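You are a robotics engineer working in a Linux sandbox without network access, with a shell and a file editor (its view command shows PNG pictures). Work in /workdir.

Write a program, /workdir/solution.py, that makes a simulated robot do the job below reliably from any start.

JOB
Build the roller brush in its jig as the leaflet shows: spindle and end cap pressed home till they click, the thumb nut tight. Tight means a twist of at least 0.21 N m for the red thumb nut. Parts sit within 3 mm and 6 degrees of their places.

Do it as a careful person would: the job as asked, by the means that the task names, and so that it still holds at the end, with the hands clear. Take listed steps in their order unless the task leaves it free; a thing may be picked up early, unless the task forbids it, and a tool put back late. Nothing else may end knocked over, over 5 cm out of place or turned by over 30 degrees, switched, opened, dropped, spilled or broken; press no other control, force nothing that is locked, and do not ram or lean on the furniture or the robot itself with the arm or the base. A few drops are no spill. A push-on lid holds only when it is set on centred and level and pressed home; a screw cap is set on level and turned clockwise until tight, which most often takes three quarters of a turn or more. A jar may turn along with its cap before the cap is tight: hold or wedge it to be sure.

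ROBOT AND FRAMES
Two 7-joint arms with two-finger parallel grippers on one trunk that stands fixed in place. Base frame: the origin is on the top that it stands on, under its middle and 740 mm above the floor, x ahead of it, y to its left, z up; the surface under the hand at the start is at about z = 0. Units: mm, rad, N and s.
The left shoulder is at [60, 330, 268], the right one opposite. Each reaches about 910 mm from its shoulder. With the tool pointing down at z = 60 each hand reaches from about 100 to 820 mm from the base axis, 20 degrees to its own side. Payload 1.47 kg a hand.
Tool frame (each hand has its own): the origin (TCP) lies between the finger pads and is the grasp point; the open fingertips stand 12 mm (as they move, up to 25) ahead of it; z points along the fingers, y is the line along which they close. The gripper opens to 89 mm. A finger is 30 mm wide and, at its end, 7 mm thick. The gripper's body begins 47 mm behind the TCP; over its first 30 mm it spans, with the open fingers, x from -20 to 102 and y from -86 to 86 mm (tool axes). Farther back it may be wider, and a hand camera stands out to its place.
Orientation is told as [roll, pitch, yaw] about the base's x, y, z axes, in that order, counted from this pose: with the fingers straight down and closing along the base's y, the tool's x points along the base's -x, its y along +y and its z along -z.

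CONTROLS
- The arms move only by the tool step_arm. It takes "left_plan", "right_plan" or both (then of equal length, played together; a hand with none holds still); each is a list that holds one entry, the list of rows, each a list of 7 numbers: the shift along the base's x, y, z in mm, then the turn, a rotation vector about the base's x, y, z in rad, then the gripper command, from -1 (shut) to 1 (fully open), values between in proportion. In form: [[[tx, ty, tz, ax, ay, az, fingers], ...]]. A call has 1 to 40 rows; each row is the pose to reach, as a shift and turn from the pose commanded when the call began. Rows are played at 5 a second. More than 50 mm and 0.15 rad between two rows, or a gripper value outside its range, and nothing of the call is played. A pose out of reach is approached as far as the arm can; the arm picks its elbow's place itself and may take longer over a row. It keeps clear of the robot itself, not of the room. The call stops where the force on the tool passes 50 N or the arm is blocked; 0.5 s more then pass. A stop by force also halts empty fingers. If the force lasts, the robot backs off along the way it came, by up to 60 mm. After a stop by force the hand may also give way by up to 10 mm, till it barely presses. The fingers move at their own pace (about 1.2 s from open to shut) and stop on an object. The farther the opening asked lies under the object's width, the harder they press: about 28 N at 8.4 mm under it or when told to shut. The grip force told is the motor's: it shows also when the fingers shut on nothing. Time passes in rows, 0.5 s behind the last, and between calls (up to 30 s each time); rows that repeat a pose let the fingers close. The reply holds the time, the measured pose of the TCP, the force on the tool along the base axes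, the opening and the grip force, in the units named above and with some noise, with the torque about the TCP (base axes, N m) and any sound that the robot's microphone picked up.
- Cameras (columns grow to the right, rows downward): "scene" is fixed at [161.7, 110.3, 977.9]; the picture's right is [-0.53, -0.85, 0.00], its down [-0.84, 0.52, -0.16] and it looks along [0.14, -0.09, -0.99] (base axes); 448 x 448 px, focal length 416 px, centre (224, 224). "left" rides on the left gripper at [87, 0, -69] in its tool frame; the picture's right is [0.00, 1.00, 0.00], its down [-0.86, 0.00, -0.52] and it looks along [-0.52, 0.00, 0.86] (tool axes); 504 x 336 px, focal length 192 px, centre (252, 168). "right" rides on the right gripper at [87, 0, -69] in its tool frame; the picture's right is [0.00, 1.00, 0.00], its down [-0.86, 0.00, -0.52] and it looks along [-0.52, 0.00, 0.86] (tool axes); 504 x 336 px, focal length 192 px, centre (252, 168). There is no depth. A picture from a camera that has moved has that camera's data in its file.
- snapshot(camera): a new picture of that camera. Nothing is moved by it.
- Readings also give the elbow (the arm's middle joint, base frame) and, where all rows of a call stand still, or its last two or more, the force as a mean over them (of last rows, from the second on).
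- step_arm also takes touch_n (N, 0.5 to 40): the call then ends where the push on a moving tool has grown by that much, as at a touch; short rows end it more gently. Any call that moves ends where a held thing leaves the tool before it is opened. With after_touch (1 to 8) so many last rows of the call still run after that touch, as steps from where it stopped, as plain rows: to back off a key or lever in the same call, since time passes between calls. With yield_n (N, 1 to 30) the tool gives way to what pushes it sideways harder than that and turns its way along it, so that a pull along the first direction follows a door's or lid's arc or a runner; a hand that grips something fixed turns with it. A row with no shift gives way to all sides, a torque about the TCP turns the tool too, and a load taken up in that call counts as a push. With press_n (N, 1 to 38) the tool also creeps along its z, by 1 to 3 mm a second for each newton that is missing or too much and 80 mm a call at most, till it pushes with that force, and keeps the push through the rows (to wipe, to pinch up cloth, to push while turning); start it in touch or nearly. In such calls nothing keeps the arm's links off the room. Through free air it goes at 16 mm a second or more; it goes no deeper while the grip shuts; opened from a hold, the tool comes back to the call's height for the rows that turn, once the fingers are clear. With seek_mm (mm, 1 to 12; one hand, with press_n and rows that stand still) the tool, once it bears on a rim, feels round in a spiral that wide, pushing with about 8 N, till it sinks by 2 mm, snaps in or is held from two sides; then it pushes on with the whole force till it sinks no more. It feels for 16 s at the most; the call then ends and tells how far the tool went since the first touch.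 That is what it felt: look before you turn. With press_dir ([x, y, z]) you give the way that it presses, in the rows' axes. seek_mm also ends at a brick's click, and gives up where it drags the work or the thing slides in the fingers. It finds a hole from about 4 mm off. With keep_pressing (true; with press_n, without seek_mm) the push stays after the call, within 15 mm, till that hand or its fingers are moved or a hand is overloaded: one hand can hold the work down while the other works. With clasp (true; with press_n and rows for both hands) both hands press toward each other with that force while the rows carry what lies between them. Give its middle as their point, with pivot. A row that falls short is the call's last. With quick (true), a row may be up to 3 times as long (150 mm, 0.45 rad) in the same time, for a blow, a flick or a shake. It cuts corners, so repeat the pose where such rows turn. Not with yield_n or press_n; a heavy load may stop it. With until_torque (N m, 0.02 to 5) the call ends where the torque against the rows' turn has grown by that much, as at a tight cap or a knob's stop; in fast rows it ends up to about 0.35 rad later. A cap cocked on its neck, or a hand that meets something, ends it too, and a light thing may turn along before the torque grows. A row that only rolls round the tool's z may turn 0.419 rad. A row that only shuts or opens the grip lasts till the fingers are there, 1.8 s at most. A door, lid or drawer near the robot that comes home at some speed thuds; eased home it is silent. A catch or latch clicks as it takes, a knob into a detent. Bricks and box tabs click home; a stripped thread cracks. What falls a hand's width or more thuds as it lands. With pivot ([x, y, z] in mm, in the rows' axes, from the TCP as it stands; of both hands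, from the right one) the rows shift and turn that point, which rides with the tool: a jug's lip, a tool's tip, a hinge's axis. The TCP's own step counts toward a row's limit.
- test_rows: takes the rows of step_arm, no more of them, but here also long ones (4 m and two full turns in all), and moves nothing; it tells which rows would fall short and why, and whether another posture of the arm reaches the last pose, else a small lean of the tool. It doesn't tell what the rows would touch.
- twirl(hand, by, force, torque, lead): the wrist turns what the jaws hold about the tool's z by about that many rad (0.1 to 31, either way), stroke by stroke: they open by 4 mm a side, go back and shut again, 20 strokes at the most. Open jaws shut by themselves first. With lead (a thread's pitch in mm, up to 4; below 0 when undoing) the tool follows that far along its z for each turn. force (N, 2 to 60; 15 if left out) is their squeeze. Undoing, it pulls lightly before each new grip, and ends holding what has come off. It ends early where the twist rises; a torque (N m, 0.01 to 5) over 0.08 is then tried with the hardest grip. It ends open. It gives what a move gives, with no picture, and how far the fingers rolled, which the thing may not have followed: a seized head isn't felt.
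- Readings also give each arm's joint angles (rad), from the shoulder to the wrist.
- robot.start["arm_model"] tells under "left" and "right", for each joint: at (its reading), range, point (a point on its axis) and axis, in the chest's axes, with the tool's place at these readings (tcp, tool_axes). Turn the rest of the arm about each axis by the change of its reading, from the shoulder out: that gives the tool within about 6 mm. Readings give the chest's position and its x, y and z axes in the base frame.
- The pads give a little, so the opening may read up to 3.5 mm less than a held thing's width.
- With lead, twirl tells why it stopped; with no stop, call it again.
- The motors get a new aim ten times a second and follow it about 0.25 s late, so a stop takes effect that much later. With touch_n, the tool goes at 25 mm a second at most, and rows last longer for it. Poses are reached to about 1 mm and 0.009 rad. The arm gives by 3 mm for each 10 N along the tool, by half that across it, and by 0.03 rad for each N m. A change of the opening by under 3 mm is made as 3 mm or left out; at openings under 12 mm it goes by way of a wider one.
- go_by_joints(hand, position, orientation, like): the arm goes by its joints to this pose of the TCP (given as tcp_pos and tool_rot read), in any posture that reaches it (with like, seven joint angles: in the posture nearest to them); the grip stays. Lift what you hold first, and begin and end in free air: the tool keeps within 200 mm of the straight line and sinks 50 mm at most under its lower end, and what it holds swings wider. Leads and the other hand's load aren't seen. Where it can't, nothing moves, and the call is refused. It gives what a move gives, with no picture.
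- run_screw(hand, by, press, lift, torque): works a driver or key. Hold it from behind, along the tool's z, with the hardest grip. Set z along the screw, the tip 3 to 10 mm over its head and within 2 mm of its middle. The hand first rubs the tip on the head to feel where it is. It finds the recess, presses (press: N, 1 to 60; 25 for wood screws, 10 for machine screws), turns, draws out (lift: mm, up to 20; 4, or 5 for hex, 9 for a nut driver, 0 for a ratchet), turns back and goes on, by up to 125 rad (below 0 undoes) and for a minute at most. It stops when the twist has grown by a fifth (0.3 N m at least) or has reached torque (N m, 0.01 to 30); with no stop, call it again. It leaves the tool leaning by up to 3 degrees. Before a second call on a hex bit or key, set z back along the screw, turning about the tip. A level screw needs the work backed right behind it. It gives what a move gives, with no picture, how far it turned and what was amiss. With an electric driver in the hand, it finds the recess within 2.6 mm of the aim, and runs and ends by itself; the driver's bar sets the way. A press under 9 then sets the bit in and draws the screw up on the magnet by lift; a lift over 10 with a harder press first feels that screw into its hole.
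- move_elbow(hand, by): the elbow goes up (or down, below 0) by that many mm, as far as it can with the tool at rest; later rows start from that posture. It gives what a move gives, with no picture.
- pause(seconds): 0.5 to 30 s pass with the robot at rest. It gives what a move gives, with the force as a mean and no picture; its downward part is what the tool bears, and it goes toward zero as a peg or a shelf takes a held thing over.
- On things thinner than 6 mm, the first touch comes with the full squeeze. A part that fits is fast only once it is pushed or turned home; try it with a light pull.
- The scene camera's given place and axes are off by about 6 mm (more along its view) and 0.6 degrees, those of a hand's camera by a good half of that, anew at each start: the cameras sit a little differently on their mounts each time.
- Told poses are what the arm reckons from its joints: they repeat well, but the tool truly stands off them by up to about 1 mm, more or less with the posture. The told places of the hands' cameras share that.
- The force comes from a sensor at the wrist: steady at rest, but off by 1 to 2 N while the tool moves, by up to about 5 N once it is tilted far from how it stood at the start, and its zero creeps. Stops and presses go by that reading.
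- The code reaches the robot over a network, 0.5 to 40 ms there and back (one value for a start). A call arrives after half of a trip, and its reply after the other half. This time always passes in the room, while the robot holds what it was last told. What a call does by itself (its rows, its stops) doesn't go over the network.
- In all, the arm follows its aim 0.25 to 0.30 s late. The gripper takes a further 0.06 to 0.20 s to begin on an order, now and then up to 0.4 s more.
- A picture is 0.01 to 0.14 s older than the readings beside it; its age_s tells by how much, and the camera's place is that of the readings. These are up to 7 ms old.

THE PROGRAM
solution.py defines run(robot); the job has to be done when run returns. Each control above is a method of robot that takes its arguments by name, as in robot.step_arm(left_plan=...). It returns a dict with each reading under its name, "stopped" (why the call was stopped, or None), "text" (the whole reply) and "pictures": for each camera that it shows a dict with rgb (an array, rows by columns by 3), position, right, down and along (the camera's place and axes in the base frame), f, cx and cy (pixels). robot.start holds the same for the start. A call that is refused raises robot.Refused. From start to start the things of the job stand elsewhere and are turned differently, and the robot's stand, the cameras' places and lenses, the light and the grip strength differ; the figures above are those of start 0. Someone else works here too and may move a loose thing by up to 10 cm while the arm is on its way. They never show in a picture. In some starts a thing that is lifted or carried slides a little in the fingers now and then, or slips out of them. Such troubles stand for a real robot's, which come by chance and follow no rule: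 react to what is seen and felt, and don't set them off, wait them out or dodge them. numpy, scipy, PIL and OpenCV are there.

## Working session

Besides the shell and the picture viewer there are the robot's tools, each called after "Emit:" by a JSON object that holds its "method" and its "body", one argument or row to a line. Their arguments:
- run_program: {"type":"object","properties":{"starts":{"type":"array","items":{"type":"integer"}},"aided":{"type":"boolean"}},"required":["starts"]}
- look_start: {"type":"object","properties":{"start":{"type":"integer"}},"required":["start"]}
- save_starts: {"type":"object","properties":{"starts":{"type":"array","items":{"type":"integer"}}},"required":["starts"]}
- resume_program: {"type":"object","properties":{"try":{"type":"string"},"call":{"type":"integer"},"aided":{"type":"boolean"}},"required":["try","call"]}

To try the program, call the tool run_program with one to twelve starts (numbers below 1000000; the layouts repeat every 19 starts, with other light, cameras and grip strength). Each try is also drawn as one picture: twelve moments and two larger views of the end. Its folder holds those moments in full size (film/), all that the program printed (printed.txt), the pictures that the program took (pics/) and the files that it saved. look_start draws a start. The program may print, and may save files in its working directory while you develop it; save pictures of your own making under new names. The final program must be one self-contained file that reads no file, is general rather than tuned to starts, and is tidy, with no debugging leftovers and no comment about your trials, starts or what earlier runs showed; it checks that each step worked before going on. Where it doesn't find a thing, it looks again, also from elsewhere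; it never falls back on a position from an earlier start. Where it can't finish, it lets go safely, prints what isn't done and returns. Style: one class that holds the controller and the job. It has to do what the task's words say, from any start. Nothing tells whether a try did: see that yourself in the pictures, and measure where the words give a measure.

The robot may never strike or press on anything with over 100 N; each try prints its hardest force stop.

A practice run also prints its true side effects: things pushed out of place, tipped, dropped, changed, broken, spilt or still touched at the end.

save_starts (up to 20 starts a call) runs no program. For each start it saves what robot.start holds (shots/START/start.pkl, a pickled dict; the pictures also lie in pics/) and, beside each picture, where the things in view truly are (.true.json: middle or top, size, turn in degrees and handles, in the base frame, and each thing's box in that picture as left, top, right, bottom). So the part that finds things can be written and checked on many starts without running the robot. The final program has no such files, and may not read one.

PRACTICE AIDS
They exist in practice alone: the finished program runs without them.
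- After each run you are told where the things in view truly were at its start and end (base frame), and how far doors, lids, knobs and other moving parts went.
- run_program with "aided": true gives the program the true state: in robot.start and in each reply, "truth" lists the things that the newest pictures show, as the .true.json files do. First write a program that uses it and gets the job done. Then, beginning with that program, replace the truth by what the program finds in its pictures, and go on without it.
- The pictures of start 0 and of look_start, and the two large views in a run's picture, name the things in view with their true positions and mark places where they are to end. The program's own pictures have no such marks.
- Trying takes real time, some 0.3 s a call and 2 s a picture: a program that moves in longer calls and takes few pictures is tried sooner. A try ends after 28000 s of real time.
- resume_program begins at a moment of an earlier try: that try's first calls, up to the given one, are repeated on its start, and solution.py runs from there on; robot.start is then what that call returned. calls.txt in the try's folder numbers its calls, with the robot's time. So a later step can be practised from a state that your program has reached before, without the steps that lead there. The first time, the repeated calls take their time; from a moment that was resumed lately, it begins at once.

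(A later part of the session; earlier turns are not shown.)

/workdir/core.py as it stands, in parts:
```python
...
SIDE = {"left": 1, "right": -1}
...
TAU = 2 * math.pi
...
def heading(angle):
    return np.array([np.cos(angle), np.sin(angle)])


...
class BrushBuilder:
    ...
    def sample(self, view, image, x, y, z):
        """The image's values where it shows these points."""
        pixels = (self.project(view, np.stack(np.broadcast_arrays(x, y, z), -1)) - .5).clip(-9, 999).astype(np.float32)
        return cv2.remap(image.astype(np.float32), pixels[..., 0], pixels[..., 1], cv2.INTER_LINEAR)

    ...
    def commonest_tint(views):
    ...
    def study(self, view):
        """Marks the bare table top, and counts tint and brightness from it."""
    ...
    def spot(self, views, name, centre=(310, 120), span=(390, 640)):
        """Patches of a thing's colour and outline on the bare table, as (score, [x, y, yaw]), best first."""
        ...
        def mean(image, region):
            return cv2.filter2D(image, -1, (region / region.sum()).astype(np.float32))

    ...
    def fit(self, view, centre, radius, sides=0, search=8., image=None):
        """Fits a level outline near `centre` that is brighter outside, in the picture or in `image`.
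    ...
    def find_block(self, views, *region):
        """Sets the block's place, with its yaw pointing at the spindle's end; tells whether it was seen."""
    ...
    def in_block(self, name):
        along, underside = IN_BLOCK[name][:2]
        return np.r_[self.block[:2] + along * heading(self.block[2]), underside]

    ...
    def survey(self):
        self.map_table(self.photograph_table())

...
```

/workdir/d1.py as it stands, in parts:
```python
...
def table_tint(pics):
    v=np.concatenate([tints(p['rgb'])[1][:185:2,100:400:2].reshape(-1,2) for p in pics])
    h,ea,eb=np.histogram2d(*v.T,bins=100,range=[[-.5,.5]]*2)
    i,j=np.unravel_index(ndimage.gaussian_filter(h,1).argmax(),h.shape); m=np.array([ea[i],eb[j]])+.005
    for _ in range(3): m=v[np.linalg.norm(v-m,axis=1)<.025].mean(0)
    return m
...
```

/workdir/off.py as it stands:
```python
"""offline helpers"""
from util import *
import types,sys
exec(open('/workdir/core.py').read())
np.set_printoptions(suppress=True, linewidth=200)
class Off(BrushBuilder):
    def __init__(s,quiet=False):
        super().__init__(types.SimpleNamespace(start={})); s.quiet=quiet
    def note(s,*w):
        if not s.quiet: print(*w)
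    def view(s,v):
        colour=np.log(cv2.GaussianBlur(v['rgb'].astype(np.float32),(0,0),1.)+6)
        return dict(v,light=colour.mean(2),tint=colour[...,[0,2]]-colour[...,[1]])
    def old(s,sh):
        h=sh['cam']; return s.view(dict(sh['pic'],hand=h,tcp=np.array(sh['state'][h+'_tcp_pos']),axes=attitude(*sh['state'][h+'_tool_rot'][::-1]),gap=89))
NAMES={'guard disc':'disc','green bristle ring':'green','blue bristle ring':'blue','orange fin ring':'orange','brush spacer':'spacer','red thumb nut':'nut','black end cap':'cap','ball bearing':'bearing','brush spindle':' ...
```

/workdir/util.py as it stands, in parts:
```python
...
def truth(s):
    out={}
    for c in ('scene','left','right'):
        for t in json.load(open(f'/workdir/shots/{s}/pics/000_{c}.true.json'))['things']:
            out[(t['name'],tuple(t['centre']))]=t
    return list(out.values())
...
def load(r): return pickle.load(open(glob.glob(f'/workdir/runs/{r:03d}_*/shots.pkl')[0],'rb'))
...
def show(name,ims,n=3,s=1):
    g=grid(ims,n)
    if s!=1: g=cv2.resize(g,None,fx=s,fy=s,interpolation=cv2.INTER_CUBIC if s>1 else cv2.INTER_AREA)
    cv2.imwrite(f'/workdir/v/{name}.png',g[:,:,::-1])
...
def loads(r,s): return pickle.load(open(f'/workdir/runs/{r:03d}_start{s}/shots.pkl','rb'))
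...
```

Emit:
{"method": "run_program", "body": {
  "starts": [0,1,4,8,9,10,11,12,13,14,17,2],
  "aided": true
}}

```text
start 0: the program ran to its end; ended at 805 s after 449 calls; force stops 0; side effects: none; picture: runs/021_start0/film.png
truly, at the start (base frame, mm): guard disc middle [509.0, 32.0, 4.0], turned -91.0 degrees; green bristle ring middle [210.0, -161.0, 10.0], turned 121.0 degrees; brush spacer middle [122.0, 50.0, 5.0], turned 31.0 degrees; blue bristle ring middle [432.0, -10.0, 10.0], turned 158.0 degrees; brush spacer middle [225.0, -298.0, 5.0], turned 105.0 degrees; orange fin ring middle [118.0, 208.0, 10.0], turned -170.0 degrees; brush spacer middle [267.0, 118.0, 5.0], turned -105.0 degrees; blue bristle ring middle [427.0, 127.0, 10.0], turned 174.0 degrees; brush spacer middle [510.0, -108.0, 5.0], turned -174.0 degrees; green bristle ring middle [320.0, 285.0, 10.0], turned 32.0 degrees; guard disc middle [274.0, 17.0, 4.0], turned 4.0 degrees; ball bearing middle [381.0, -149.0, 40.0], turned -103.0 degrees; brush spindle middle [367.0, -207.0, 112.0], turned -103.0 degrees; red thumb nut middle [270.0, -84.0, 6.0], turned 127.0 degrees; black end cap middle [131.0, -209.0, 10.0], turned 51.0 degrees; spindle block middle [373.0, -183.0, 21.0], turned -103.0 degrees
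truly, at the end (base frame, mm): guard disc middle [360.0, 10.0, 187.0], turned -72.0 degrees; green bristle ring middle [360.0, 10.0, 53.0], turned 150.0 degrees; brush spacer middle [360.0, 10.0, 128.0], turned 21.0 degrees; blue bristle ring middle [360.0, 10.0, 83.0], turned 152.0 degrees; brush spacer middle [360.0, 9.0, 158.0], turned 150.0 degrees; orange fin ring middle [360.0, 10.0, 113.0], turned 150.0 degrees; blue bristle ring middle [360.0, 10.0, 143.0], turned 149.0 degrees; brush spacer middle [360.0, 10.0, 98.0], turned -145.0 degrees; green bristle ring middle [360.0, 10.0, 173.0], turned 28.0 degrees; guard disc middle [360.0, 10.0, 39.0], turned 4.0 degrees; ball bearing middle [360.0, 10.0, 206.0], turned -104.0 degrees; brush spindle middle [360.0, 10.0, 114.0], turned -90.0 degrees; red thumb nut middle [360.0, 10.0, 197.0], turned 100.0 degrees; black end cap middle [360.0, 10.0, 215.0], turned 53.0 degrees; dip tube middle [408.0, -350.0, 71.0], turned -90.0 degrees; blue bottle middle [340.0, -440.0, 61.0], turned -90.0 degrees
Setback: the spindle isn't where it was seen.
Setback: the fingers didn't close on the spacer.
Setback: there is no room to put the orange down.
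DONE

start 1: the program ran to its end; ended at 497 s after 344 calls; force stops 0; side effects: rb ring0 is still touched; picture: runs/021_start1/film.png
truly, at the start (base frame, mm): guard disc middle [269.0, 216.0, 4.0], turned 66.0 degrees; brush spacer middle [445.0, -161.0, 5.0], turned 17.0 degrees; blue bristle ring middle [185.0, 312.0, 10.0], turned -96.0 degrees; brush spacer middle [155.0, 224.0, 5.0], turned 139.0 degrees; orange fin ring middle [396.0, 195.0, 10.0], turned -1.0 degrees; brush spacer middle [233.0, 36.0, 5.0], turned -124.0 degrees; blue bristle ring middle [391.0, 401.0, 10.0], turned 94.0 degrees; brush spacer middle [264.0, -81.0, 5.0], turned -117.0 degrees; green bristle ring middle [303.0, 372.0, 10.0], turned -11.0 degrees; guard disc middle [416.0, 54.0, 4.0], turned 47.0 degrees; ball bearing middle [353.0, -33.0, 40.0], turned -92.0 degrees; brush spindle middle [350.0, -93.0, 112.0], turned -92.0 degrees; black end cap middle [205.0, -51.0, 10.0], turned 79.0 degrees; roller brush leaflet middle [600.0, 32.0, 133.0], turned -93.0 degrees; spindle block middle [351.0, -68.0, 21.0], turned -92.0 degrees; dip tube middle [472.0, -250.0, 71.0], turned -90.0 degrees
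truly, at the end (base frame, mm): guard disc middle [310.0, 110.0, 39.0], turned 70.0 degrees; green bristle ring middle [62.0, 168.0, 52.0], turned -142.0 degrees; brush spacer middle [310.0, 110.0, 157.0], turned 18.0 degrees; blue bristle ring middle [310.0, 110.0, 83.0], turned -152.0 degrees; brush spacer middle [310.0, 110.0, 127.0], turned 170.0 degrees; orange fin ring middle [310.0, 110.0, 113.0], turned -30.0 degrees; brush spacer middle [310.0, 110.0, 68.0], turned -123.0 degrees; blue bristle ring middle [310.0, 110.0, 142.0], turned 94.0 degrees; brush spacer middle [310.0, 110.0, 98.0], turned -131.0 degrees; green bristle ring middle [310.0, 110.0, 53.0], turned -31.0 degrees; guard disc middle [416.0, 54.0, 4.0], turned 47.0 degrees; brush spindle middle [310.0, 110.0, 114.0], turned -91.0 degrees; black end cap middle [205.0, -51.0, 10.0], turned 79.0 degrees; green bottle middle [370.0, -340.0, 61.0], turned -90.0 degrees; blue bottle middle [290.0, -340.0, 61.0], turned -90.0 degrees; dip tube middle [358.0, -250.0, 71.0], turned -90.0 degrees
Setback: the spindle isn't where it was seen.
Setback: there is no room to put the blue down.
Setback: the fingers didn't close on the spacer.
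Setback: there is no room to put the green down.
GAVE UP green there is no room to put the green down

start 4: the program ran to its end; ended at 252 s after 210 calls; force stops 0; side effects: none; picture: runs/021_start4/film.png
truly, at the start (base frame, mm): guard disc middle [391.0, 324.0, 4.0], turned -33.0 degrees; green bristle ring middle [61.0, 76.0, 10.0], turned 180.0 degrees; brush spacer middle [154.0, 193.0, 5.0], turned -177.0 degrees; blue bristle ring middle [201.0, 483.0, 10.0], turned 49.0 degrees; brush spacer middle [210.0, 291.0, 5.0], turned -19.0 degrees; orange fin ring middle [480.0, 431.0, 10.0], turned -157.0 degrees; brush spacer middle [79.0, 170.0, 5.0], turned 149.0 degrees; blue bristle ring middle [172.0, 87.0, 10.0], turned 93.0 degrees; brush spacer middle [132.0, 0.0, 5.0], turned -4.0 degrees; green bristle ring middle [217.0, 392.0, 10.0], turned -31.0 degrees; guard disc middle [343.0, 74.0, 4.0], turned -11.0 degrees; ball bearing middle [323.0, -23.0, 40.0], turned -93.0 degrees; brush spindle middle [320.0, -83.0, 112.0], turned -93.0 degrees; red thumb nut middle [371.0, 199.0, 6.0], turned 30.0 degrees; black end cap middle [314.0, 159.0, 10.0], turned -91.0 degrees; dip tube middle [422.0, -200.0, 71.0], turned -90.0 degrees
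truly, at the end (base frame, mm): guard disc middle [391.0, 324.0, 4.0], turned -33.0 degrees; green bristle ring middle [61.0, 76.0, 10.0], turned 180.0 degrees; brush spacer middle [154.0, 193.0, 5.0], turned -177.0 degrees; blue bristle ring middle [201.0, 483.0, 10.0], turned 49.0 degrees; brush spacer middle [210.0, 291.0, 5.0], turned -19.0 degrees; orange fin ring middle [480.0, 431.0, 10.0], turned -157.0 degrees; brush spacer middle [79.0, 170.0, 5.0], turned 149.0 degrees; blue bristle ring middle [172.0, 87.0, 10.0], turned 93.0 degrees; brush spacer middle [132.0, 0.0, 5.0], turned -4.0 degrees; green bristle ring middle [217.0, 392.0, 10.0], turned -31.0 degrees; guard disc middle [343.0, 74.0, 4.0], turned -11.0 degrees; ball bearing middle [323.0, -23.0, 40.0], turned -93.0 degrees; brush spindle middle [320.0, -83.0, 112.0], turned -93.0 degrees; red thumb nut middle [371.0, 199.0, 6.0], turned 30.0 degrees; black end cap middle [314.0, 159.0, 10.0], turned -91.0 degrees; dip tube middle [308.0, -200.0, 71.0], turned -90.0 degrees
Setback: the spindle isn't where it was seen.
Setback: the spindle isn't where it was seen.
Setback: the spindle isn't where it was seen.
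Setback: the spindle isn't where it was seen.
GAVE UP spindle the spindle isn't where it was seen

start 8: the program ran to its end; ended at 637 s after 338 calls; force stops 0; side effects: none; picture: runs/021_start8/film.png
truly, at the start (base frame, mm): guard disc middle [443.0, 387.0, 4.0], turned 178.0 degrees; blue bristle ring middle [253.0, 220.0, 10.0], turned 80.0 degrees; brush spacer middle [381.0, 21.0, 5.0], turned 70.0 degrees; orange fin ring middle [338.0, 95.0, 10.0], turned -90.0 degrees; brush spacer middle [423.0, 169.0, 5.0], turned -32.0 degrees; blue bristle ring middle [125.0, 242.0, 10.0], turned -26.0 degrees; brush spacer middle [237.0, 58.0, 5.0], turned 119.0 degrees; green bristle ring middle [304.0, 351.0, 10.0], turned 87.0 degrees; guard disc middle [499.0, 228.0, 4.0], turned -78.0 degrees; ball bearing middle [480.0, 52.0, 40.0], turned -83.0 degrees; brush spindle middle [488.0, -8.0, 112.0], turned -83.0 degrees; red thumb nut middle [513.0, 127.0, 6.0], turned 54.0 degrees; black end cap middle [420.0, 269.0, 10.0], turned 151.0 degrees; dip tube middle [465.0, -150.0, 71.0], turned -90.0 degrees; dip tube middle [408.0, -150.0, 71.0], turned -90.0 degrees; dip tube middle [522.0, -150.0, 71.0], turned -90.0 degrees
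truly, at the end (base frame, mm): guard disc middle [360.0, 210.0, 187.0], turned 178.0 degrees; green bristle ring middle [360.0, 210.0, 173.0], turned 150.0 degrees; brush spacer middle [360.0, 210.0, 158.0], turned -72.0 degrees; blue bristle ring middle [360.0, 210.0, 83.0], turned 92.0 degrees; brush spacer middle [360.0, 210.0, 98.0], turned 67.0 degrees; orange fin ring middle [360.0, 210.0, 113.0], turned -91.0 degrees; brush spacer middle [360.0, 210.0, 68.0], turned -26.0 degrees; blue bristle ring middle [360.0, 210.0, 143.0], turned -31.0 degrees; brush spacer middle [360.0, 210.0, 128.0], turned 121.0 degrees; green bristle ring middle [360.0, 210.0, 53.0], turned 89.0 degrees; guard disc middle [360.0, 210.0, 39.0], turned -48.0 degrees; red thumb nut middle [360.0, 210.0, 197.0], turned 30.0 degrees; black end cap middle [360.0, 210.0, 215.0], turned 161.0 degrees; blue neck ring middle [255.0, -354.0, 5.0], turned -90.0 degrees; blue bottle middle [340.0, -240.0, 61.0], turned -90.0 degrees; peg board middle [410.0, -695.0, 26.0], turned -90.0 degrees
DONE

start 9: the program ran to its end; ended at 242 s after 210 calls; force stops 0; side effects: none; picture: runs/021_start9/film.png
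truly, at the start (base frame, mm): guard disc middle [321.0, 521.0, 4.0], turned 153.0 degrees; green bristle ring middle [108.0, 449.0, 10.0], turned -16.0 degrees; brush spacer middle [417.0, 79.0, 5.0], turned -146.0 degrees; blue bristle ring middle [197.0, 474.0, 10.0], turned 178.0 degrees; brush spacer middle [32.0, 148.0, 5.0], turned 180.0 degrees; orange fin ring middle [340.0, 434.0, 10.0], turned 173.0 degrees; brush spacer middle [283.0, -126.0, 5.0], turned 152.0 degrees; blue bristle ring middle [342.0, 174.0, 10.0], turned -5.0 degrees; brush spacer middle [150.0, 41.0, 5.0], turned -90.0 degrees; green bristle ring middle [320.0, 276.0, 10.0], turned -150.0 degrees; guard disc middle [202.0, -85.0, 4.0], turned -159.0 degrees; ball bearing middle [370.0, -5.0, 40.0], turned -90.0 degrees; brush spindle middle [370.0, -65.0, 112.0], turned -90.0 degrees; red thumb nut middle [273.0, -24.0, 6.0], turned 134.0 degrees; black end cap middle [212.0, 25.0, 10.0], turned -180.0 degrees; dip tube middle [422.0, -200.0, 71.0], turned -90.0 degrees
truly, at the end (base frame, mm): guard disc middle [321.0, 521.0, 4.0], turned 153.0 degrees; green bristle ring middle [108.0, 449.0, 10.0], turned -16.0 degrees; brush spacer middle [417.0, 79.0, 5.0], turned -146.0 degrees; blue bristle ring middle [197.0, 474.0, 10.0], turned 178.0 degrees; brush spacer middle [32.0, 148.0, 5.0], turned 180.0 degrees; orange fin ring middle [340.0, 434.0, 10.0], turned 173.0 degrees; brush spacer middle [283.0, -126.0, 5.0], turned 152.0 degrees; blue bristle ring middle [342.0, 174.0, 10.0], turned -5.0 degrees; brush spacer middle [150.0, 41.0, 5.0], turned -90.0 degrees; green bristle ring middle [320.0, 276.0, 10.0], turned -150.0 degrees; guard disc middle [202.0, -85.0,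 4.0], turned -159.0 degrees; ball bearing middle [370.0, -5.0, 40.0], turned -90.0 degrees; brush spindle middle [370.0, -65.0, 112.0], turned -90.0 degrees; red thumb nut middle [273.0, -24.0, 6.0], turned 134.0 degrees; black end cap middle [212.0, 25.0, 10.0], turned -180.0 degrees; dip tube middle [365.0, -200.0, 71.0], turned -90.0 degrees
Setback: the spindle isn't where it was seen.
Setback: the spindle isn't where it was seen.
Setback: the spindle isn't where it was seen.
Setback: the spindle isn't where it was seen.
GAVE UP spindle the spindle isn't where it was seen

start 10: the program ran to its end; ended at 1509 s after 935 calls; force stops 0; side effects: none; picture: runs/021_start10/film.png
truly, at the start (base frame, mm): guard disc middle [425.0, 158.0, 4.0], turned -114.0 degrees; green bristle ring middle [532.0, 319.0, 10.0], turned 170.0 degrees; brush spacer middle [347.0, -120.0, 5.0], turned -153.0 degrees; blue bristle ring middle [202.0, 199.0, 10.0], turned 176.0 degrees; brush spacer middle [292.0, -87.0, 5.0], turned -85.0 degrees; orange fin ring middle [273.0, 349.0, 10.0], turned -102.0 degrees; brush spacer middle [439.0, 76.0, 5.0], turned 62.0 degrees; blue bristle ring middle [336.0, 223.0, 10.0], turned 24.0 degrees; brush spacer middle [223.0, -75.0, 5.0], turned -6.0 degrees; green bristle ring middle [289.0, 6.0, 10.0], turned 170.0 degrees; guard disc middle [284.0, 98.0, 4.0], turned 8.0 degrees; ball bearing middle [503.0, -88.0, 40.0], turned -102.0 degrees; brush spindle middle [490.0, -147.0, 112.0], turned -102.0 degrees; red thumb nut middle [160.0, 48.0, 6.0], turned 107.0 degrees; black end cap middle [329.0, -175.0, 10.0], turned 171.0 degrees; dip tube middle [408.0, -350.0, 71.0], turned -90.0 degrees
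truly, at the end (base frame, mm): guard disc middle [360.0, 10.0, 187.0], turned -117.0 degrees; green bristle ring middle [360.0, 10.0, 173.0], turned 149.0 degrees; blue bristle ring middle [360.0, 10.0, 143.0], turned 148.0 degrees; orange fin ring middle [360.0, 10.0, 113.0], turned -90.0 degrees; blue bristle ring middle [360.0, 10.0, 83.0], turned 29.0 degrees; green bristle ring middle [360.0, 10.0, 53.0], turned 153.0 degrees; guard disc middle [360.0, 10.0, 39.0], turned 11.0 degrees; ball bearing middle [312.0, -121.0, 4.0], turned -119.0 degrees; brush spindle middle [360.0, 10.0, 114.0], turned -90.0 degrees; red thumb nut middle [360.0, 10.0, 197.0], turned 88.0 degrees; black end cap middle [329.0, -175.0, 10.0], turned 171.0 degrees; spindle block middle [495.0, -122.0, 21.0], turned -101.0 degrees; dip tube middle [408.0, -350.0, 71.0], turned -90.0 degrees; dip tube middle [465.0, -350.0, 71.0], turned -90.0 degrees; dip tube middle [522.0, -350.0, 71.0], turned -90.0 degrees; tube stand middle [465.0, -350.0, 61.0], turned -90.0 degrees
Setback: the bearing isn't where it was seen.
Setback: the bearing isn't where it was seen.
Setback: the bearing isn't where it was seen.
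Setback: the bearing isn't where it was seen.
GAVE UP bearing the bearing isn't where it was seen

start 11: the program ran to its end; ended at 375 s after 254 calls; force stops 1, the hardest at 63 N; side effects: none; picture: runs/021_start11/film.png
truly, at the start (base frame, mm): guard disc middle [400.0, 60.0, 4.0], turned 79.0 degrees; green bristle ring middle [324.0, 281.0, 10.0], turned 65.0 degrees; brush spacer middle [69.0, -241.0, 5.0], turned -147.0 degrees; blue bristle ring middle [23.0, 183.0, 10.0], turned 2.0 degrees; brush spacer middle [261.0, -142.0, 5.0], turned -36.0 degrees; orange fin ring middle [327.0, 423.0, 10.0], turned -7.0 degrees; brush spacer middle [434.0, -236.0, 5.0], turned -82.0 degrees; blue bristle ring middle [218.0, 109.0, 10.0], turned 123.0 degrees; brush spacer middle [116.0, 60.0, 5.0], turned -26.0 degrees; green bristle ring middle [359.0, 173.0, 10.0], turned 173.0 degrees; guard disc middle [327.0, -63.0, 4.0], turned -24.0 degrees; ball bearing middle [420.0, -105.0, 40.0], turned -90.0 degrees; brush spindle middle [420.0, -165.0, 112.0], turned -90.0 degrees; red thumb nut middle [206.0, -169.0, 6.0], turned -149.0 degrees; black end cap middle [321.0, -189.0, 10.0], turned -84.0 degrees; dip tube middle [415.0, -300.0, 71.0], turned -90.0 degrees
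truly, at the end (base frame, mm): guard disc middle [310.0, 60.0, 39.0], turned 75.0 degrees; green bristle ring middle [324.0, 281.0, 10.0], turned 65.0 degrees; brush spacer middle [160.0, 120.0, 5.0], turned -153.0 degrees; blue bristle ring middle [310.0, 60.0, 143.0], turned 30.0 degrees; orange fin ring middle [310.0, 60.0, 113.0], turned -29.0 degrees; blue bristle ring middle [310.0, 60.0, 83.0], turned 149.0 degrees; green bristle ring middle [310.0, 60.0, 53.0], turned 144.0 degrees; guard disc middle [327.0, -63.0, 4.0], turned -24.0 degrees; ball bearing middle [420.0, -105.0, 40.0], turned -90.0 degrees; brush spindle middle [310.0, 60.0, 114.0], turned -90.0 degrees; red thumb nut middle [206.0, -169.0, 6.0], turned -149.0 degrees; black end cap middle [321.0, -189.0, 10.0], turned -84.0 degrees; spindle block middle [420.0, -140.0, 21.0], turned -90.0 degrees
Setback: the right arm fell short.
GAVE UP spacer the right arm fell short

start 12: the program ran to its end; ended at 621 s after 323 calls; force stops 0; side effects: none; picture: runs/021_start12/film.png
truly, at the start (base frame, mm): guard disc middle [520.0, 240.0, 4.0], turned -173.0 degrees; green bristle ring middle [442.0, 132.0, 10.0], turned -48.0 degrees; brush spacer middle [288.0, -205.0, 5.0], turned -36.0 degrees; blue bristle ring middle [296.0, 56.0, 10.0], turned 4.0 degrees; brush spacer middle [146.0, -268.0, 5.0], turned -175.0 degrees; orange fin ring middle [246.0, 195.0, 10.0], turned 170.0 degrees; brush spacer middle [163.0, -17.0, 5.0], turned -148.0 degrees; blue bristle ring middle [251.0, -38.0, 10.0], turned 105.0 degrees; brush spacer middle [347.0, -232.0, 5.0], turned -65.0 degrees; green bristle ring middle [479.0, -65.0, 10.0], turned -1.0 degrees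; guard disc middle [470.0, 33.0, 4.0], turned 59.0 degrees; ball bearing middle [470.0, -155.0, 40.0], turned -90.0 degrees; brush spindle middle [470.0, -215.0, 112.0], turned -90.0 degrees; red thumb nut middle [195.0, -194.0, 6.0], turned 26.0 degrees; black end cap middle [187.0, 52.0, 10.0], turned 99.0 degrees; dip tube middle [408.0, -350.0, 71.0], turned -90.0 degrees
truly, at the end (base frame, mm): guard disc middle [360.0, 10.0, 187.0], turned -174.0 degrees; green bristle ring middle [360.0, 10.0, 173.0], turned -31.0 degrees; blue bristle ring middle [360.0, 10.0, 83.0], turned 27.0 degrees; orange fin ring middle [360.0, 10.0, 113.0], turned 152.0 degrees; blue bristle ring middle [360.0, 10.0, 143.0], turned 89.0 degrees; green bristle ring middle [360.0, 10.0, 53.0], turned -30.0 degrees; guard disc middle [360.0, 10.0, 39.0], turned 60.0 degrees; brush spindle middle [360.0, 10.0, 114.0], turned -90.0 degrees; red thumb nut middle [360.0, 10.0, 197.0], turned -6.0 degrees; black end cap middle [360.0, 10.0, 215.0], turned 99.0 degrees; dip tube middle [408.0, -350.0, 71.0], turned -90.0 degrees; blue bottle middle [340.0, -440.0, 61.0], turned -90.0 degrees; green bottle middle [420.0, -440.0, 61.0], turned -90.0 degrees; dip tube middle [465.0, -350.0, 71.0], turned -90.0 degrees; small red funnel middle [255.0, -405.0, 34.0], turned -90.0 degrees; yellow bottle middle [500.0, -440.0, 61.0], turned -90.0 degrees
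DONE

start 13: the program ran to its end; ended at 707 s after 394 calls; force stops 0; side effects: none; picture: runs/021_start13/film.png
truly, at the start (base frame, mm): guard disc middle [442.0, 136.0, 4.0], turned -135.0 degrees; green bristle ring middle [79.0, 97.0, 10.0], turned -170.0 degrees; brush spacer middle [425.0, -233.0, 5.0], turned 87.0 degrees; blue bristle ring middle [306.0, 145.0, 10.0], turned 8.0 degrees; brush spacer middle [233.0, -30.0, 5.0], turned -4.0 degrees; orange fin ring middle [351.0, 51.0, 10.0], turned 146.0 degrees; brush spacer middle [480.0, 5.0, 5.0], turned 84.0 degrees; blue bristle ring middle [209.0, -200.0, 10.0], turned -3.0 degrees; brush spacer middle [67.0, -194.0, 5.0], turned 129.0 degrees; green bristle ring middle [272.0, 300.0, 10.0], turned -51.0 degrees; guard disc middle [316.0, -146.0, 4.0], turned 158.0 degrees; ball bearing middle [409.0, -77.0, 40.0], turned -70.0 degrees; brush spindle middle [429.0, -133.0, 112.0], turned -70.0 degrees; red thumb nut middle [181.0, -342.0, 6.0], turned -150.0 degrees; black end cap middle [443.0, -322.0, 10.0], turned 109.0 degrees; spindle block middle [421.0, -110.0, 21.0], turned -70.0 degrees
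truly, at the end (base frame, mm): guard disc middle [310.0, -40.0, 187.0], turned -136.0 degrees; green bristle ring middle [310.0, -40.0, 53.0], turned -150.0 degrees; blue bristle ring middle [310.0, -40.0, 83.0], turned 31.0 degrees; orange fin ring middle [310.0, -40.0, 113.0], turned 149.0 degrees; blue bristle ring middle [310.0, -40.0, 143.0], turned 30.0 degrees; green bristle ring middle [310.0, -40.0, 173.0], turned -31.0 degrees; guard disc middle [310.0, -40.0, 39.0], turned 124.0 degrees; ball bearing middle [310.0, -40.0, 206.0], turned -71.0 degrees; brush spindle middle [310.0, -40.0, 114.0], turned -90.0 degrees; red thumb nut middle [310.0, -40.0, 197.0], turned -148.0 degrees; black end cap middle [310.0, -40.0, 215.0], turned 122.0 degrees; dip tube middle [358.0, -400.0, 71.0], turned -90.0 degrees; dip tube middle [415.0, -400.0, 71.0], turned -90.0 degrees; green bottle middle [370.0, -490.0, 61.0], turned -90.0 degrees; blue bottle middle [290.0, -490.0, 61.0], turned -90.0 degrees; dip tube middle [472.0, -400.0, 71.0], turned -90.0 degrees
Setback: something is in the way of the blue.
DONE

start 14: the program ran to its end; ended at 606 s after 310 calls; force stops 1, the hardest at 50 N; side effects: none; picture: runs/021_start14/film.png
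truly, at the start (base frame, mm): guard disc middle [143.0, 619.0, 4.0], turned -66.0 degrees; green bristle ring middle [173.0, 439.0, 10.0], turned -109.0 degrees; brush spacer middle [135.0, 143.0, 5.0], turned -64.0 degrees; blue bristle ring middle [385.0, 421.0, 10.0], turned 134.0 degrees; brush spacer middle [476.0, 275.0, 5.0], turned 102.0 degrees; orange fin ring middle [269.0, 496.0, 10.0], turned 81.0 degrees; brush spacer middle [231.0, 206.0, 5.0], turned 20.0 degrees; blue bristle ring middle [481.0, 382.0, 10.0], turned -69.0 degrees; brush spacer middle [493.0, 211.0, 5.0], turned 106.0 degrees; green bristle ring middle [551.0, 604.0, 10.0], turned -111.0 degrees; guard disc middle [429.0, 577.0, 4.0], turned 109.0 degrees; ball bearing middle [361.0, 109.0, 40.0], turned -103.0 degrees; brush spindle middle [348.0, 50.0, 112.0], turned -103.0 degrees; red thumb nut middle [182.0, 212.0, 6.0], turned -2.0 degrees; black end cap middle [261.0, 342.0, 10.0], turned 24.0 degrees; dip tube middle [465.0, -50.0, 71.0], turned -90.0 degrees
truly, at the end (base frame, mm): guard disc middle [360.0, 310.0, 187.0], turned -65.0 degrees; green bristle ring middle [360.0, 310.0, 53.0], turned -90.0 degrees; brush spacer middle [360.0, 310.0, 158.0], turned -10.0 degrees; blue bristle ring middle [360.0, 310.0, 83.0], turned 152.0 degrees; brush spacer middle [360.0, 310.0, 68.0], turned 107.0 degrees; orange fin ring middle [360.0, 310.0, 113.0], turned 92.0 degrees; brush spacer middle [360.0, 310.0, 98.0], turned 52.0 degrees; blue bristle ring middle [360.0, 310.0, 143.0], turned -150.0 degrees; green bristle ring middle [360.0, 310.0, 173.0], turned -91.0 degrees; guard disc middle [360.0, 310.0, 39.0], turned 112.0 degrees; red thumb nut middle [360.0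, 310.0, 197.0], turned 9.0 degrees; black end cap middle [360.0, 310.0, 215.0], turned 25.0 degrees; peg board middle [410.0, -595.0, 26.0], turned -90.0 degrees; sprayer leaflet middle [669.0, -350.0, 133.0], turned -90.0 degrees; roller brush leaflet middle [652.0, 318.0, 133.0], turned -93.0 degrees
DONE

start 17: the program ran to its end; ended at 371 s after 292 calls; force stops 0; side effects: none; picture: runs/021_start17/film.png
truly, at the start (base frame, mm): guard disc middle [340.0, 302.0, 4.0], turned 46.0 degrees; green bristle ring middle [143.0, 68.0, 10.0], turned -52.0 degrees; brush spacer middle [460.0, 23.0, 5.0], turned -158.0 degrees; blue bristle ring middle [51.0, 143.0, 10.0], turned -124.0 degrees; brush spacer middle [270.0, -285.0, 5.0], turned -155.0 degrees; orange fin ring middle [431.0, 158.0, 10.0], turned -113.0 degrees; brush spacer middle [346.0, -280.0, 5.0], turned 47.0 degrees; blue bristle ring middle [234.0, -149.0, 10.0], turned 91.0 degrees; brush spacer middle [246.0, -59.0, 5.0], turned 8.0 degrees; green bristle ring middle [262.0, 126.0, 10.0], turned -138.0 degrees; guard disc middle [133.0, -86.0, 4.0], turned -114.0 degrees; ball bearing middle [453.0, -139.0, 40.0], turned -87.0 degrees; brush spindle middle [456.0, -199.0, 112.0], turned -87.0 degrees; red thumb nut middle [328.0, 57.0, 6.0], turned -3.0 degrees; black end cap middle [157.0, -188.0, 10.0], turned -34.0 degrees; dip tube middle [358.0, -400.0, 71.0], turned -90.0 degrees
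truly, at the end (base frame, mm): guard disc middle [340.0, 302.0, 4.0], turned 46.0 degrees; green bristle ring middle [143.0, 68.0, 10.0], turned -52.0 degrees; brush spacer middle [460.0, 23.0, 5.0], turned -158.0 degrees; blue bristle ring middle [51.0, 143.0, 10.0], turned -124.0 degrees; brush spacer middle [270.0, -285.0, 5.0], turned -155.0 degrees; orange fin ring middle [431.0, 158.0, 10.0], turned -113.0 degrees; brush spacer middle [346.0, -280.0, 5.0], turned 47.0 degrees; blue bristle ring middle [234.0, -149.0, 10.0], turned 91.0 degrees; brush spacer middle [246.0, -59.0, 5.0], turned 8.0 degrees; green bristle ring middle [262.0, 126.0, 10.0], turned -138.0 degrees; guard disc middle [133.0, -86.0, 4.0], turned -114.0 degrees; ball bearing middle [453.0, -139.0, 40.0], turned -87.0 degrees; brush spindle middle [456.0, -199.0, 112.0], turned -87.0 degrees; red thumb nut middle [328.0, 57.0, 6.0], turned -3.0 degrees; black end cap middle [157.0, -188.0, 10.0], turned -34.0 degrees; spindle block middle [455.0, -174.0, 21.0], turned -87.0 degrees
Setback: the spindle isn't where it was seen.
Setback: the spindle isn't where it was seen.
Setback: the spindle isn't where it was seen.
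Setback: the spindle isn't where it was seen.
GAVE UP spindle the spindle isn't where it was seen

start 2: the program ran to its end; ended at 695 s after 391 calls; force stops 0; side effects: none; picture: runs/021_start2/film.png
truly, at the start (base frame, mm): guard disc middle [263.0, 64.0, 4.0], turned -144.0 degrees; green bristle ring middle [321.0, 282.0, 10.0], turned 74.0 degrees; brush spacer middle [290.0, -90.0, 5.0], turned 62.0 degrees; blue bristle ring middle [326.0, 168.0, 10.0], turned 40.0 degrees; brush spacer middle [168.0, -21.0, 5.0], turned 152.0 degrees; orange fin ring middle [417.0, 168.0, 10.0], turned 68.0 degrees; brush spacer middle [287.0, -277.0, 5.0], turned 132.0 degrees; brush spacer middle [356.0, -123.0, 5.0], turned -136.0 degrees; green bristle ring middle [446.0, 274.0, 10.0], turned 74.0 degrees; guard disc middle [483.0, 12.0, 4.0], turned 72.0 degrees; ball bearing middle [430.0, -178.0, 40.0], turned -90.0 degrees; brush spindle middle [430.0, -238.0, 112.0], turned -90.0 degrees; red thumb nut middle [463.0, -63.0, 6.0], turned -54.0 degrees; black end cap middle [258.0, -187.0, 10.0], turned -27.0 degrees; dip tube middle [408.0, -350.0, 71.0], turned -90.0 degrees; dip tube middle [465.0, -350.0, 71.0], turned -90.0 degrees
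truly, at the end (base frame, mm): guard disc middle [360.0, 10.0, 39.0], turned -151.0 degrees; green bristle ring middle [360.0, 10.0, 53.0], turned 90.0 degrees; brush spacer middle [360.0, 10.0, 68.0], turned 60.0 degrees; blue bristle ring middle [360.0, 10.0, 83.0], turned 30.0 degrees; brush spacer middle [360.0, 11.0, 128.0], turned 152.0 degrees; orange fin ring middle [360.0, 10.0, 113.0], turned 87.0 degrees; brush spacer middle [360.0, 10.0, 158.0], turned 129.0 degrees; blue bristle ring middle [360.0, 10.0, 143.0], turned -91.0 degrees; brush spacer middle [360.0, 10.0, 98.0], turned -136.0 degrees; green bristle ring middle [360.0, 10.0, 173.0], turned 88.0 degrees; guard disc middle [360.0, 10.0, 187.0], turned 72.0 degrees; brush spindle middle [360.0, 10.0, 114.0], turned -91.0 degrees; red thumb nut middle [360.0, 10.0, 197.0], turned -75.0 degrees; black end cap middle [360.0, 10.0, 215.0], turned -26.0 degrees; dip tube middle [408.0, -350.0, 71.0], turned -90.0 degrees; blue bottle middle [340.0, -440.0, 61.0], turned -90.0 degrees
Setback: the spindle isn't where it was seen.
DONE
```

```bash
cd /workdir; cat > lg.sh <<'E'
#!/bin/bash
# lg.sh run start pattern before after
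grep -v -E " (aim|test|fit|map) " runs/$(printf %03d $1)_start$2/log.txt | grep -m ${6:-1} -B $4 -A $5 -E "$3" | cut -c1-${W:-190}
E
chmod +x lg.sh; ./lg.sh 21 10 "released nut|twirl the" 0 14; echo; ./lg.sh 21 11 SETBACK 6 6; echo; ./lg.sh 21 0 "didn't close" 5 0; ./lg.sh 21 1 "didn't close" 5 0;  ./lg.sh 21 13 "in the way" 5 0; grep -h inspect runs/021*/log.txt | awk '{print $3,$4}' | awk '$2>1.4 || $2<-1.4' | sort | uniq -c | tr '\n' ';'
```

```text
 567.4 twirl the twist at the wrist rose to the torque asked for [360.01584864  10.14781602 193.99303295] {'stopped': 'the twist at the wrist rose to the torque asked for', 'time_s': 567.4, 
 569.4 shows nut 191 0.83
 569.4 plan bearing left [502.99 -89.47  65.67   0.06  -0.36] turn 0.8 room 8.6 cost 6.0
 576.0 gripped bearing 21.3 [11.72 -0.62 27.64] [501.9  -88.4   66.     0.06  -0.36]
 576.0 aside [ 310. -120.    0.]
 582.6 stopped stopped in row 1 (left hand): the force on the tool changed by as much as was asked; the commanded pose now lies on the row's line [ 311.6 -121.3   31.7] [-0.2, 0.4, 1.1] [0.0
 583.8 released bearing [ 311.6 -121.3   31.7] []
 590.1 plan bearing right [494.08 -90.53  61.99   0.03   0.  ] turn 0.5 room 5.5 cost -1.0
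 619.2 plan bearing right [ 493.92 -158.47   61.99   -1.49    0.  ] turn 1.9 room 11.0 cost -3.4
 655.6 plan bearing right [ 489.92 -158.47   61.99   -1.32    0.  ] turn 1.7 room 11.0 cost -3.5
 691.9 plan bearing right [ 489.92 -158.47   61.99   -0.62    0.  ] turn 1.0 room 11.0 cost -3.6
 725.2 plan bearing right [ 489.92 -158.47   61.99   -1.32    0.  ] turn 1.7 room 11.0 cost -3.5
 761.7 plan bearing right [ 493.92 -158.47   61.99   -1.49    0.  ] turn 1.9 room 11.0 cost -3.4
 799.1 SETBACK the bearing isn't where it was seen
 799.1 TEXT taken

 350.7 plan spacer right [  70.29 -235.63   30.11    1.19    0.8 ] turn 0.3 room 1.4 cost 10.0
 356.4 spots [(0.72, array([  67.5, -242.5]))]
 360.7 gripped spacer 29.9 [-16.58   0.77  26.41] [  72.3  -235.     30.3     1.18    0.8 ]
 360.7 aside [160. 120.   0.]
 368.8 stopped stopped in row 1 (right hand): the force on the tool changed by as much as was asked; the commanded pose now lies on the row's lin [163.1 126.6  31. ] [-3.1, 1.0, 0.3] [-0.14,
 370.0 released spacer [163.1 126.5  30.9] []
 373.2 SETBACK the right arm fell short
 373.2 TEXT , 0.562, 0.454, -0.239, 2.367, -2.758] | right_elbow: [158.0, -60.9, 349.1] | right hand out of reach, approached as far as the arm can: row 4 (row 4: the arm is stretched; short

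 252.1 stopped stopped in row 1 (right hand): the force on the tool changed by as much as was asked; the commanded pose now lies on the row's lin [220.9  -0.4  30.4] [-0.3, 0.3, 0.9] [-0.02,
 253.2 released spacer [220.9  -0.4  30.3] []
 254.2 plan spacer right [220.     0.    26.9   -0.05   0.  ] turn 1.2 room 20.2 cost -4.0
 257.8 spots [(0.91, array([222.5,   0. ])), (0.35, array([330. ,  27.5]))]
 261.9 gripped spacer 19.7 [-0.37  0.49 27.4 ] [219.    -1.1   27.4   -0.05   0.  ]
 264.0 SETBACK the fingers didn't close on the spacer
 323.1 stopped stopped in row 1 (left hand): the force on the tool changed by as much as was asked; the commanded pose now lies on the row's line [339.2 269.8  30.9] [-0.1, 0.2, -0.8] [-0.04
 324.2 released spacer [339.2 269.8  30.9] []
 325.2 plan spacer left [340.   270.    26.9    0.96   0.  ] turn 1.2 room 18.7 cost -4.0
 329.6 spots [(0.92, array([340., 270.]))]
 333.5 gripped spacer 19.6 [-0.18  0.04 26.7 ] [339.2  268.7   26.7    0.96   0.  ]
 336.2 SETBACK the fingers didn't close on the spacer
 177.4 released spacer [310.7 -39.4 180.9] []
 178.9 shows spacer 63 0.91
 178.9 plan blue left [307.5  145.    30.4    0.53   0.  ] turn 1.2 room 28.4 cost -4.0
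 181.9 spots [(0.98, array([307.5, 147.5]))]
 184.7 stopped stopped in row 1 (left hand): the force on the tool changed by as much as was asked; the commanded pose now lies on the row's line [307.4 144.6  39.1] [-1.3, 0.4, 2.8] [-0.11,
 208.5 SETBACK something is in the way of the blue
      1 disc -1.5;      1 spacer -1.75;
```

```bash
cd /workdir && cat > h4.py <<'E'
from off import *
ims=[]
for st in (0,1,2,4,9,17,8,12):
    S=pickle.load(open(f'runs/021_start{st}/state.pkl','rb'))
    b=Off(True); b.__dict__.update(S)
    T=[t for t in truth(st) if t['name']=='brush spindle'][0]['centre']
    for s in [s for s in loads(21,st) if s['tag']=='sight spindle'][:2]:
        b.mount[s['hand']]=s['mount']
        v=b.study(b.view(s)); b.block=None
        sp=b.spot([v],'block',np.array(T),(200,200))
        ok=b.find_block([v],np.array(T),(200,200))
        red=100*np.exp(v['tint'][...,0]-v['tint'][...,1])
        c,_,sc=b.fit(v,np.r_[T[:2],31],12,image=red)
        print(st,s['hand'],s['tcp'].round(),T,[(round(a,2),p.round(1).tolist()) for a,p in sp[:1]],None if b.block is None else (b.in_block('spindle')-T)[:2].round(),(c-T)[:2].round(1),round(sc,2))
        ims.append(s['rgb'][40:260,152:352])
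show('sp',ims[::2],8,0.9)
E
python3 h4.py
```

```text
0 right [ 376. -160.  268.] [367.0, -207.0, 112.0] [(0.75, [375.0, -187.0, 1.4])] [ 4. -5.] [-0.6 -0.5] 0.28
0 right [ 368. -212.  268.] [367.0, -207.0, 112.0] [(0.74, [375.0, -183.0, 1.4])] [ 4. -1.] [-0.2 -0.1] 0.3
1 left [352. -47. 269.] [350.0, -93.0, 112.0] [(0.76, [354.0, -69.0, 1.6])] [ 4. -1.] [-0.5 -1.2] 0.33
1 left [353. -96. 268.] [350.0, -93.0, 112.0] [(0.76, [354.0, -69.0, 1.6])] [ 4. -1.] [-0.3 -0.9] 0.33
2 right [ 432. -187.  267.] [430.0, -238.0, 112.0] [(0.76, [430.0, -214.0, 1.6])] [ 0. -1.] [-1.  -0.3] 0.3
2 right [ 432. -240.  269.] [430.0, -238.0, 112.0] [(0.73, [426.0, -214.0, 1.6])] [-4. -1.] [-1.6  0.3] 0.28
4 left [320. -35. 268.] [320.0, -83.0, 112.0] [(0.74, [320.0, -59.0, 1.6])] [ 0. -1.] [-1.2  1.7] 0.31
4 left [320. -84. 268.] [320.0, -83.0, 112.0] [(0.74, [320.0, -55.0, 1.6])] [ 0. 53.] [-1.4  1.3] 0.29
9 left [372. -15. 267.] [370.0, -65.0, 112.0] [(0.75, [374.0, -41.0, 1.6])] [ 4. -1.] [ 0.3 -0.4] 0.33
9 left [372. -68. 268.] [370.0, -65.0, 112.0] [(0.75, [374.0, -41.0, 1.6])] [ 4. 49.] [ 0.3 -0.1] 0.32
17 right [ 456. -152.  268.] [456.0, -199.0, 112.0] [(0.76, [440.0, -399.0, 0.0])] [   9. -200.] [ 0.5 -1.2] 0.33
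17 right [ 455. -200.  268.] [456.0, -199.0, 112.0] [(0.79, [388.0, -399.0, 0.0])] [ -43. -200.] [ 0.9 -1.1] 0.31
8 left [492.  -9. 268.] [488.0, -8.0, 112.0] [(0.72, [488.0, 20.0, 1.7])] [4. 3.] [0.4 1. ] 0.26
8 left [484.  44. 268.] [488.0, -8.0, 112.0] [(0.73, [488.0, 16.0, 1.6])] [ 0. -1.] [0.8 0.6] 0.29
12 right [ 472. -167.  268.] [470.0, -215.0, 112.0] [(0.76, [470.0, -191.0, 1.6])] [ 0. -1.] [-1.9  1.1] 0.28
12 right [ 472. -216.  268.] [470.0, -215.0, 112.0] [(0.75, [470.0, -191.0, 1.6])] [ 0. -1.] [-1.   1.3] 0.27
```

View /workdir/v/sp.png

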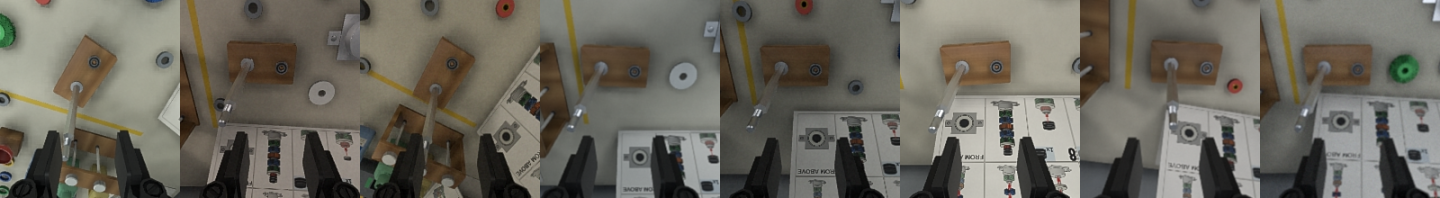

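```bash
cd /workdir && cat > h5.py <<'E'
from off import *
def th(s): t=s['truth']; return t['things'] if isinstance(t,dict) else t
for st,key,near in ((0,'spacer',(220,0)),(1,'spacer',(340,270)),(13,'blue',(307,145))):
    S=loads(21,st)
    for i,s in enumerate(S):
        if s['tag']=='setback' and S[i-1]['tag']=='sight '+key:
            for q in (S[i-1],s): print(st,q['tag'],q['time'],[(t['centre'],t['tilt']) for t in th(q) if NAMES.get(t['name'])==key and np.linalg.norm(np.array(t['centre'][:2])-near)<130])
E
python3 h5.py; grep -B14 -m1 "no room" runs/021_start1/log.txt | cut -c1-50,51-170 | awk 'NR<4||NR>10'; grep -B400 -m1 "no room" runs/021_start1/log.txt | tac | sed '/gripped/q' | tac | cut -c1-150 | awk 'NR<5'; grep -B6 -m1 "plan bearing" runs/021_start10/log.txt | cut -c1-200; grep -h "twirl the" runs/021*/log.txt | cut -c1-110; grep -hE "push|seek" runs/021*/log.txt | cut -c1-120
```

```text
0 sight spacer 257.8 [([122.0, 50.0, 5.0], 0), ([221.0, 0.0, 5.0], 0)]
0 setback 264.0 [([122.0, 50.0, 5.0], 0), ([289.0, 54.0, 5.0], 0)]
1 sight spacer 329.6 [([340.0, 270.0, 5.0], 0)]
1 setback 336.2 [([427.0, 276.0, 5.0], 0)]
 214.4 shows green 43 0.96
 214.4 plan spacer left [235.    35.    26.9    0.14   0.  ] turn 1.2 room 22.4 cost -4.0
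 217.7 spots [(0.96, array([207.5, -55. ])), (0.91, array([232.5,  35. ])), (0.9, array([265. , -82.5])), (0.44, array([315.,  70.]))]
 231.8 plan blue left [192.4  315.26  34.37   0.51   0.8 ] turn 0.6 room 21.9 cost 5.8
 235.2 spots [(0.98, array([182.5, 310. ]))]
 235.2 fit [183.53 311.12] off [1.03 1.12] r 6.23 yaw 24.2 score 1.16 res 0.117
 239.3 gripped blue 52.8 [-20.42  -0.76  28.66] [188.6  315.1   34.6    0.51   0.8 ]
 239.3 SETBACK there is no room to put the blue down
 239.3 gripped blue 52.8 [-20.42  -0.76  28.66] [188.6  315.1   34.6    0.51   0.8 ]
 239.3 SETBACK there is no room to put the blue down
 408.1 stopped stopped in row 1 (left hand): the force on the tool changed by as much as was asked; the commanded pose now lies on the row's line [360.6  10.  226.5] [0.1, 0.8, 0.9] [0.01, -0.02, -0.0
 408.1 lowered nut [359.9   9.8 198.6] 188 [0.1, 0.8, 0.9]
 470.0 twirl None [359.54849847  11.0402808  195.70138634] {'stopped': None, 'time_s': 470.0, 'fingers rolled': 17.104, 'strokes': 6}
 531.6 twirl None [359.83791954  10.31503989 194.49599327] {'stopped': None, 'time_s': 531.6, 'fingers rolled': 15.708, 'strokes': 6}
 567.4 twirl the twist at the wrist rose to the torque asked for [360.01584864  10.14781602 193.99303295] {'stopped': 'the twist at the wrist rose to the torque asked for', 'time_s': 567.4, 'fingers r
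 569.4 shows nut 191 0.83
 569.4 plan bearing left [502.99 -89.47  65.67   0.06  -0.36] turn 0.8 room 8.6 cost 6.0
 726.3 twirl the twist at the wrist rose to the torque asked for [359.60474024   9.95416547 188.90734579] {'st
 567.4 twirl the twist at the wrist rose to the torque asked for [360.01584864  10.14781602 193.99303295] {'st
 549.7 twirl the twist at the wrist rose to the torque asked for [359.25824184   9.76315767 190.20222115] {'st
 636.3 twirl the twist at the wrist rose to the torque asked for [309.90234286 -39.09311712 191.31758158] {'st
 561.3 twirl the twist at the wrist rose to the torque asked for [359.97416179 310.88739624 192.10287005] {'st
 630.3 twirl the twist at the wrist rose to the torque asked for [359.02893908  10.56933096 190.40223415] {'st
 567.0 twirl the twist at the wrist rose to the torque asked for [361.54275241 210.68722114 192.10771298] {'st
 163.8 push 20 [359.9   9.9 180.1] True
 787.0 seek [358.7771778    9.8029893  206.31166311] stopped in row 3 (right hand): it sank and bears again, or is held 
 795.6 push 20 [357.5  10.  249.5] False
 799.5 push 40 [357.7  10.  248.6] True
 167.2 push 20 [312.  107.6 181.6] False
 171.6 push 40 [310.9 108.4 172.9] True
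 157.3 push 20 [361.2   9.9 173.3] True
 124.9 push 20 [310.   59.8 181. ] False
 129.0 push 40 [311.5  61.4 174. ] False
 131.3 push 40 [309.   60.4 172.7] True
 129.3 push 20 [360.6  12.  180.6] False
 133.3 push 40 [359.   11.4 173.5] True
 578.3 seek [358.9027306   10.52523495 202.00416769] stopped in row 3 (right hand): it sank and bears again, or is held 
 603.1 seek [358.5773304   10.51672777 206.30070731] stopped in row 3 (right hand): it sank and bears again, or is held 
 611.4 push 20 [358.8  10.8 249.7] False
 615.3 push 40 [359.   11.  248.4] True
 117.2 push 20 [310.1 -39.  178.9] True
 698.7 push 20 [310.4 -39.4 249.9] False
 702.3 push 40 [310.3 -39.1 248.7] True
  96.6 push 20 [361.4 308.4 180.2] False
 100.0 push 40 [359.9 310.  173.2] True
 602.6 push 20 [359.4 309.4 248.5] True
 214.0 push 20 [359.4  10.2 180.1] True
 676.8 seek [358.84456746  10.52913059 206.81210817] stopped in row 3 (right hand): it sank and bears again, or is held 
 685.2 push 20 [358.2  10.1 250. ] False
 689.1 push 40 [357.9   9.7 248.8] True
 131.5 push 20 [360.5 209.9 178.4] True
 620.9 seek [360.08055136 208.95637588 206.30014985] stopped in row 3 (left hand): it sank and bears again, or is held f
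 628.7 push 20 [360.6 208.6 250.1] False
 632.2 push 40 [360.9 208.7 248.7] True
```

```bash
cd /workdir && cat > h6.py <<'E'
from off import *
def rod(b,views,xy):
    total=[]
    for v in views:
        n=heading(math.atan2(*(xy-v['position'][:2])[::-1])+TAU/4)
        t=np.arange(-14.,14.1,1); z=np.arange(50.,200,3)[:,None]
        x,y=xy[0]+t*n[0],xy[1]+t*n[1]
        clear=b.sample(v,v['clear'],x,y,z).min(1)>.5
        if clear.sum()<15: continue
        img=b.sample(v,v['light'],x,y,z)[clear]
        slope=np.tanh(20*np.diff(img,axis=1))
        total.append(np.abs(slope.mean(0)).mean())
    return np.mean(total) if total else 0,len(total)
for st in range(19):
    S=survey(st); b=Off(True)
    V=[b.old(s) for s in S]
    for h in SIDE: b.table_tint[h]=b.commonest_tint([v for v in V if v['hand']==h])
    V=[b.study(v) for v in V]
    T=[t for t in truth(st) if t['name']=='brush spindle'][0]['centre']
    f=b.spot(V,'block')
    p=f[0][1]; ends=[p[:2]+s*25*heading(p[2]) for s in (1,-1)]
    ends.sort(key=lambda e:np.linalg.norm(e-T[:2]))
    print(st,len(V),[round(s,2) for s,_ in f[:3]],(ends[0]-T[:2]).round(),'right %.2f (%d) wrong %.2f (%d)'%(*rod(b,V,ends[0]),*rod(b,V,ends[1])))
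E
python3 h6.py
```

```text
0 8 [0.71, 0.51, 0.43] [-3. -2.] right 0.30 (3) wrong 0.16 (4)
1 8 [0.74, 0.48, 0.45] [ 2. -4.] right 0.20 (5) wrong 0.12 (5)
2 8 [0.73, 0.48, 0.47] [-2.  1.] right 0.32 (3) wrong 0.23 (3)
3 8 [0.72, 0.59, 0.33] [-6.  2.] right 0.26 (4) wrong 0.10 (4)
4 8 [0.72, 0.56, 0.52] [0. 6.] right 0.21 (5) wrong 0.09 (5)
5 8 [0.7, 0.53, 0.47] [-6.  0.] right 0.25 (5) wrong 0.17 (5)
6 8 [0.75, 0.6, 0.36] [6. 0.] right 0.22 (4) wrong 0.11 (4)
7 8 [0.74, 0.49, 0.48] [-2.  0.] right 0.24 (4) wrong 0.18 (4)
8 8 [0.7, 0.54, 0.39] [ 4. -1.] right 0.20 (4) wrong 0.15 (5)
9 8 [0.74, 0.52, 0.5] [2. 0.] right 0.24 (5) wrong 0.16 (5)
10 8 [0.71, 0.61, 0.37] [ 6. -2.] right 0.20 (4) wrong 0.10 (4)
11 8 [0.74, 0.54, 0.51] [0. 0.] right 0.32 (4) wrong 0.16 (4)
12 8 [0.75, 0.49, 0.38] [2. 2.] right 0.27 (3) wrong 0.13 (4)
13 8 [0.71, 0.53, 0.47] [-0. -2.] right 0.23 (4) wrong 0.12 (4)
14 8 [0.7, 0.51, 0.47] [-0. -3.] right 0.22 (5) wrong 0.14 (5)
15 8 [0.73, 0.47, 0.35] [ 0. -2.] right 0.34 (2) wrong 0.22 (3)
16 8 [0.7, 0.46, 0.34] [-3.  5.] right 0.26 (4) wrong 0.10 (4)
17 8 [0.73, 0.54, 0.47] [ 0. -2.] right 0.25 (3) wrong 0.13 (4)
18 8 [0.71, 0.48, 0.42] [3. 3.] right 0.30 (4) wrong 0.13 (5)
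```

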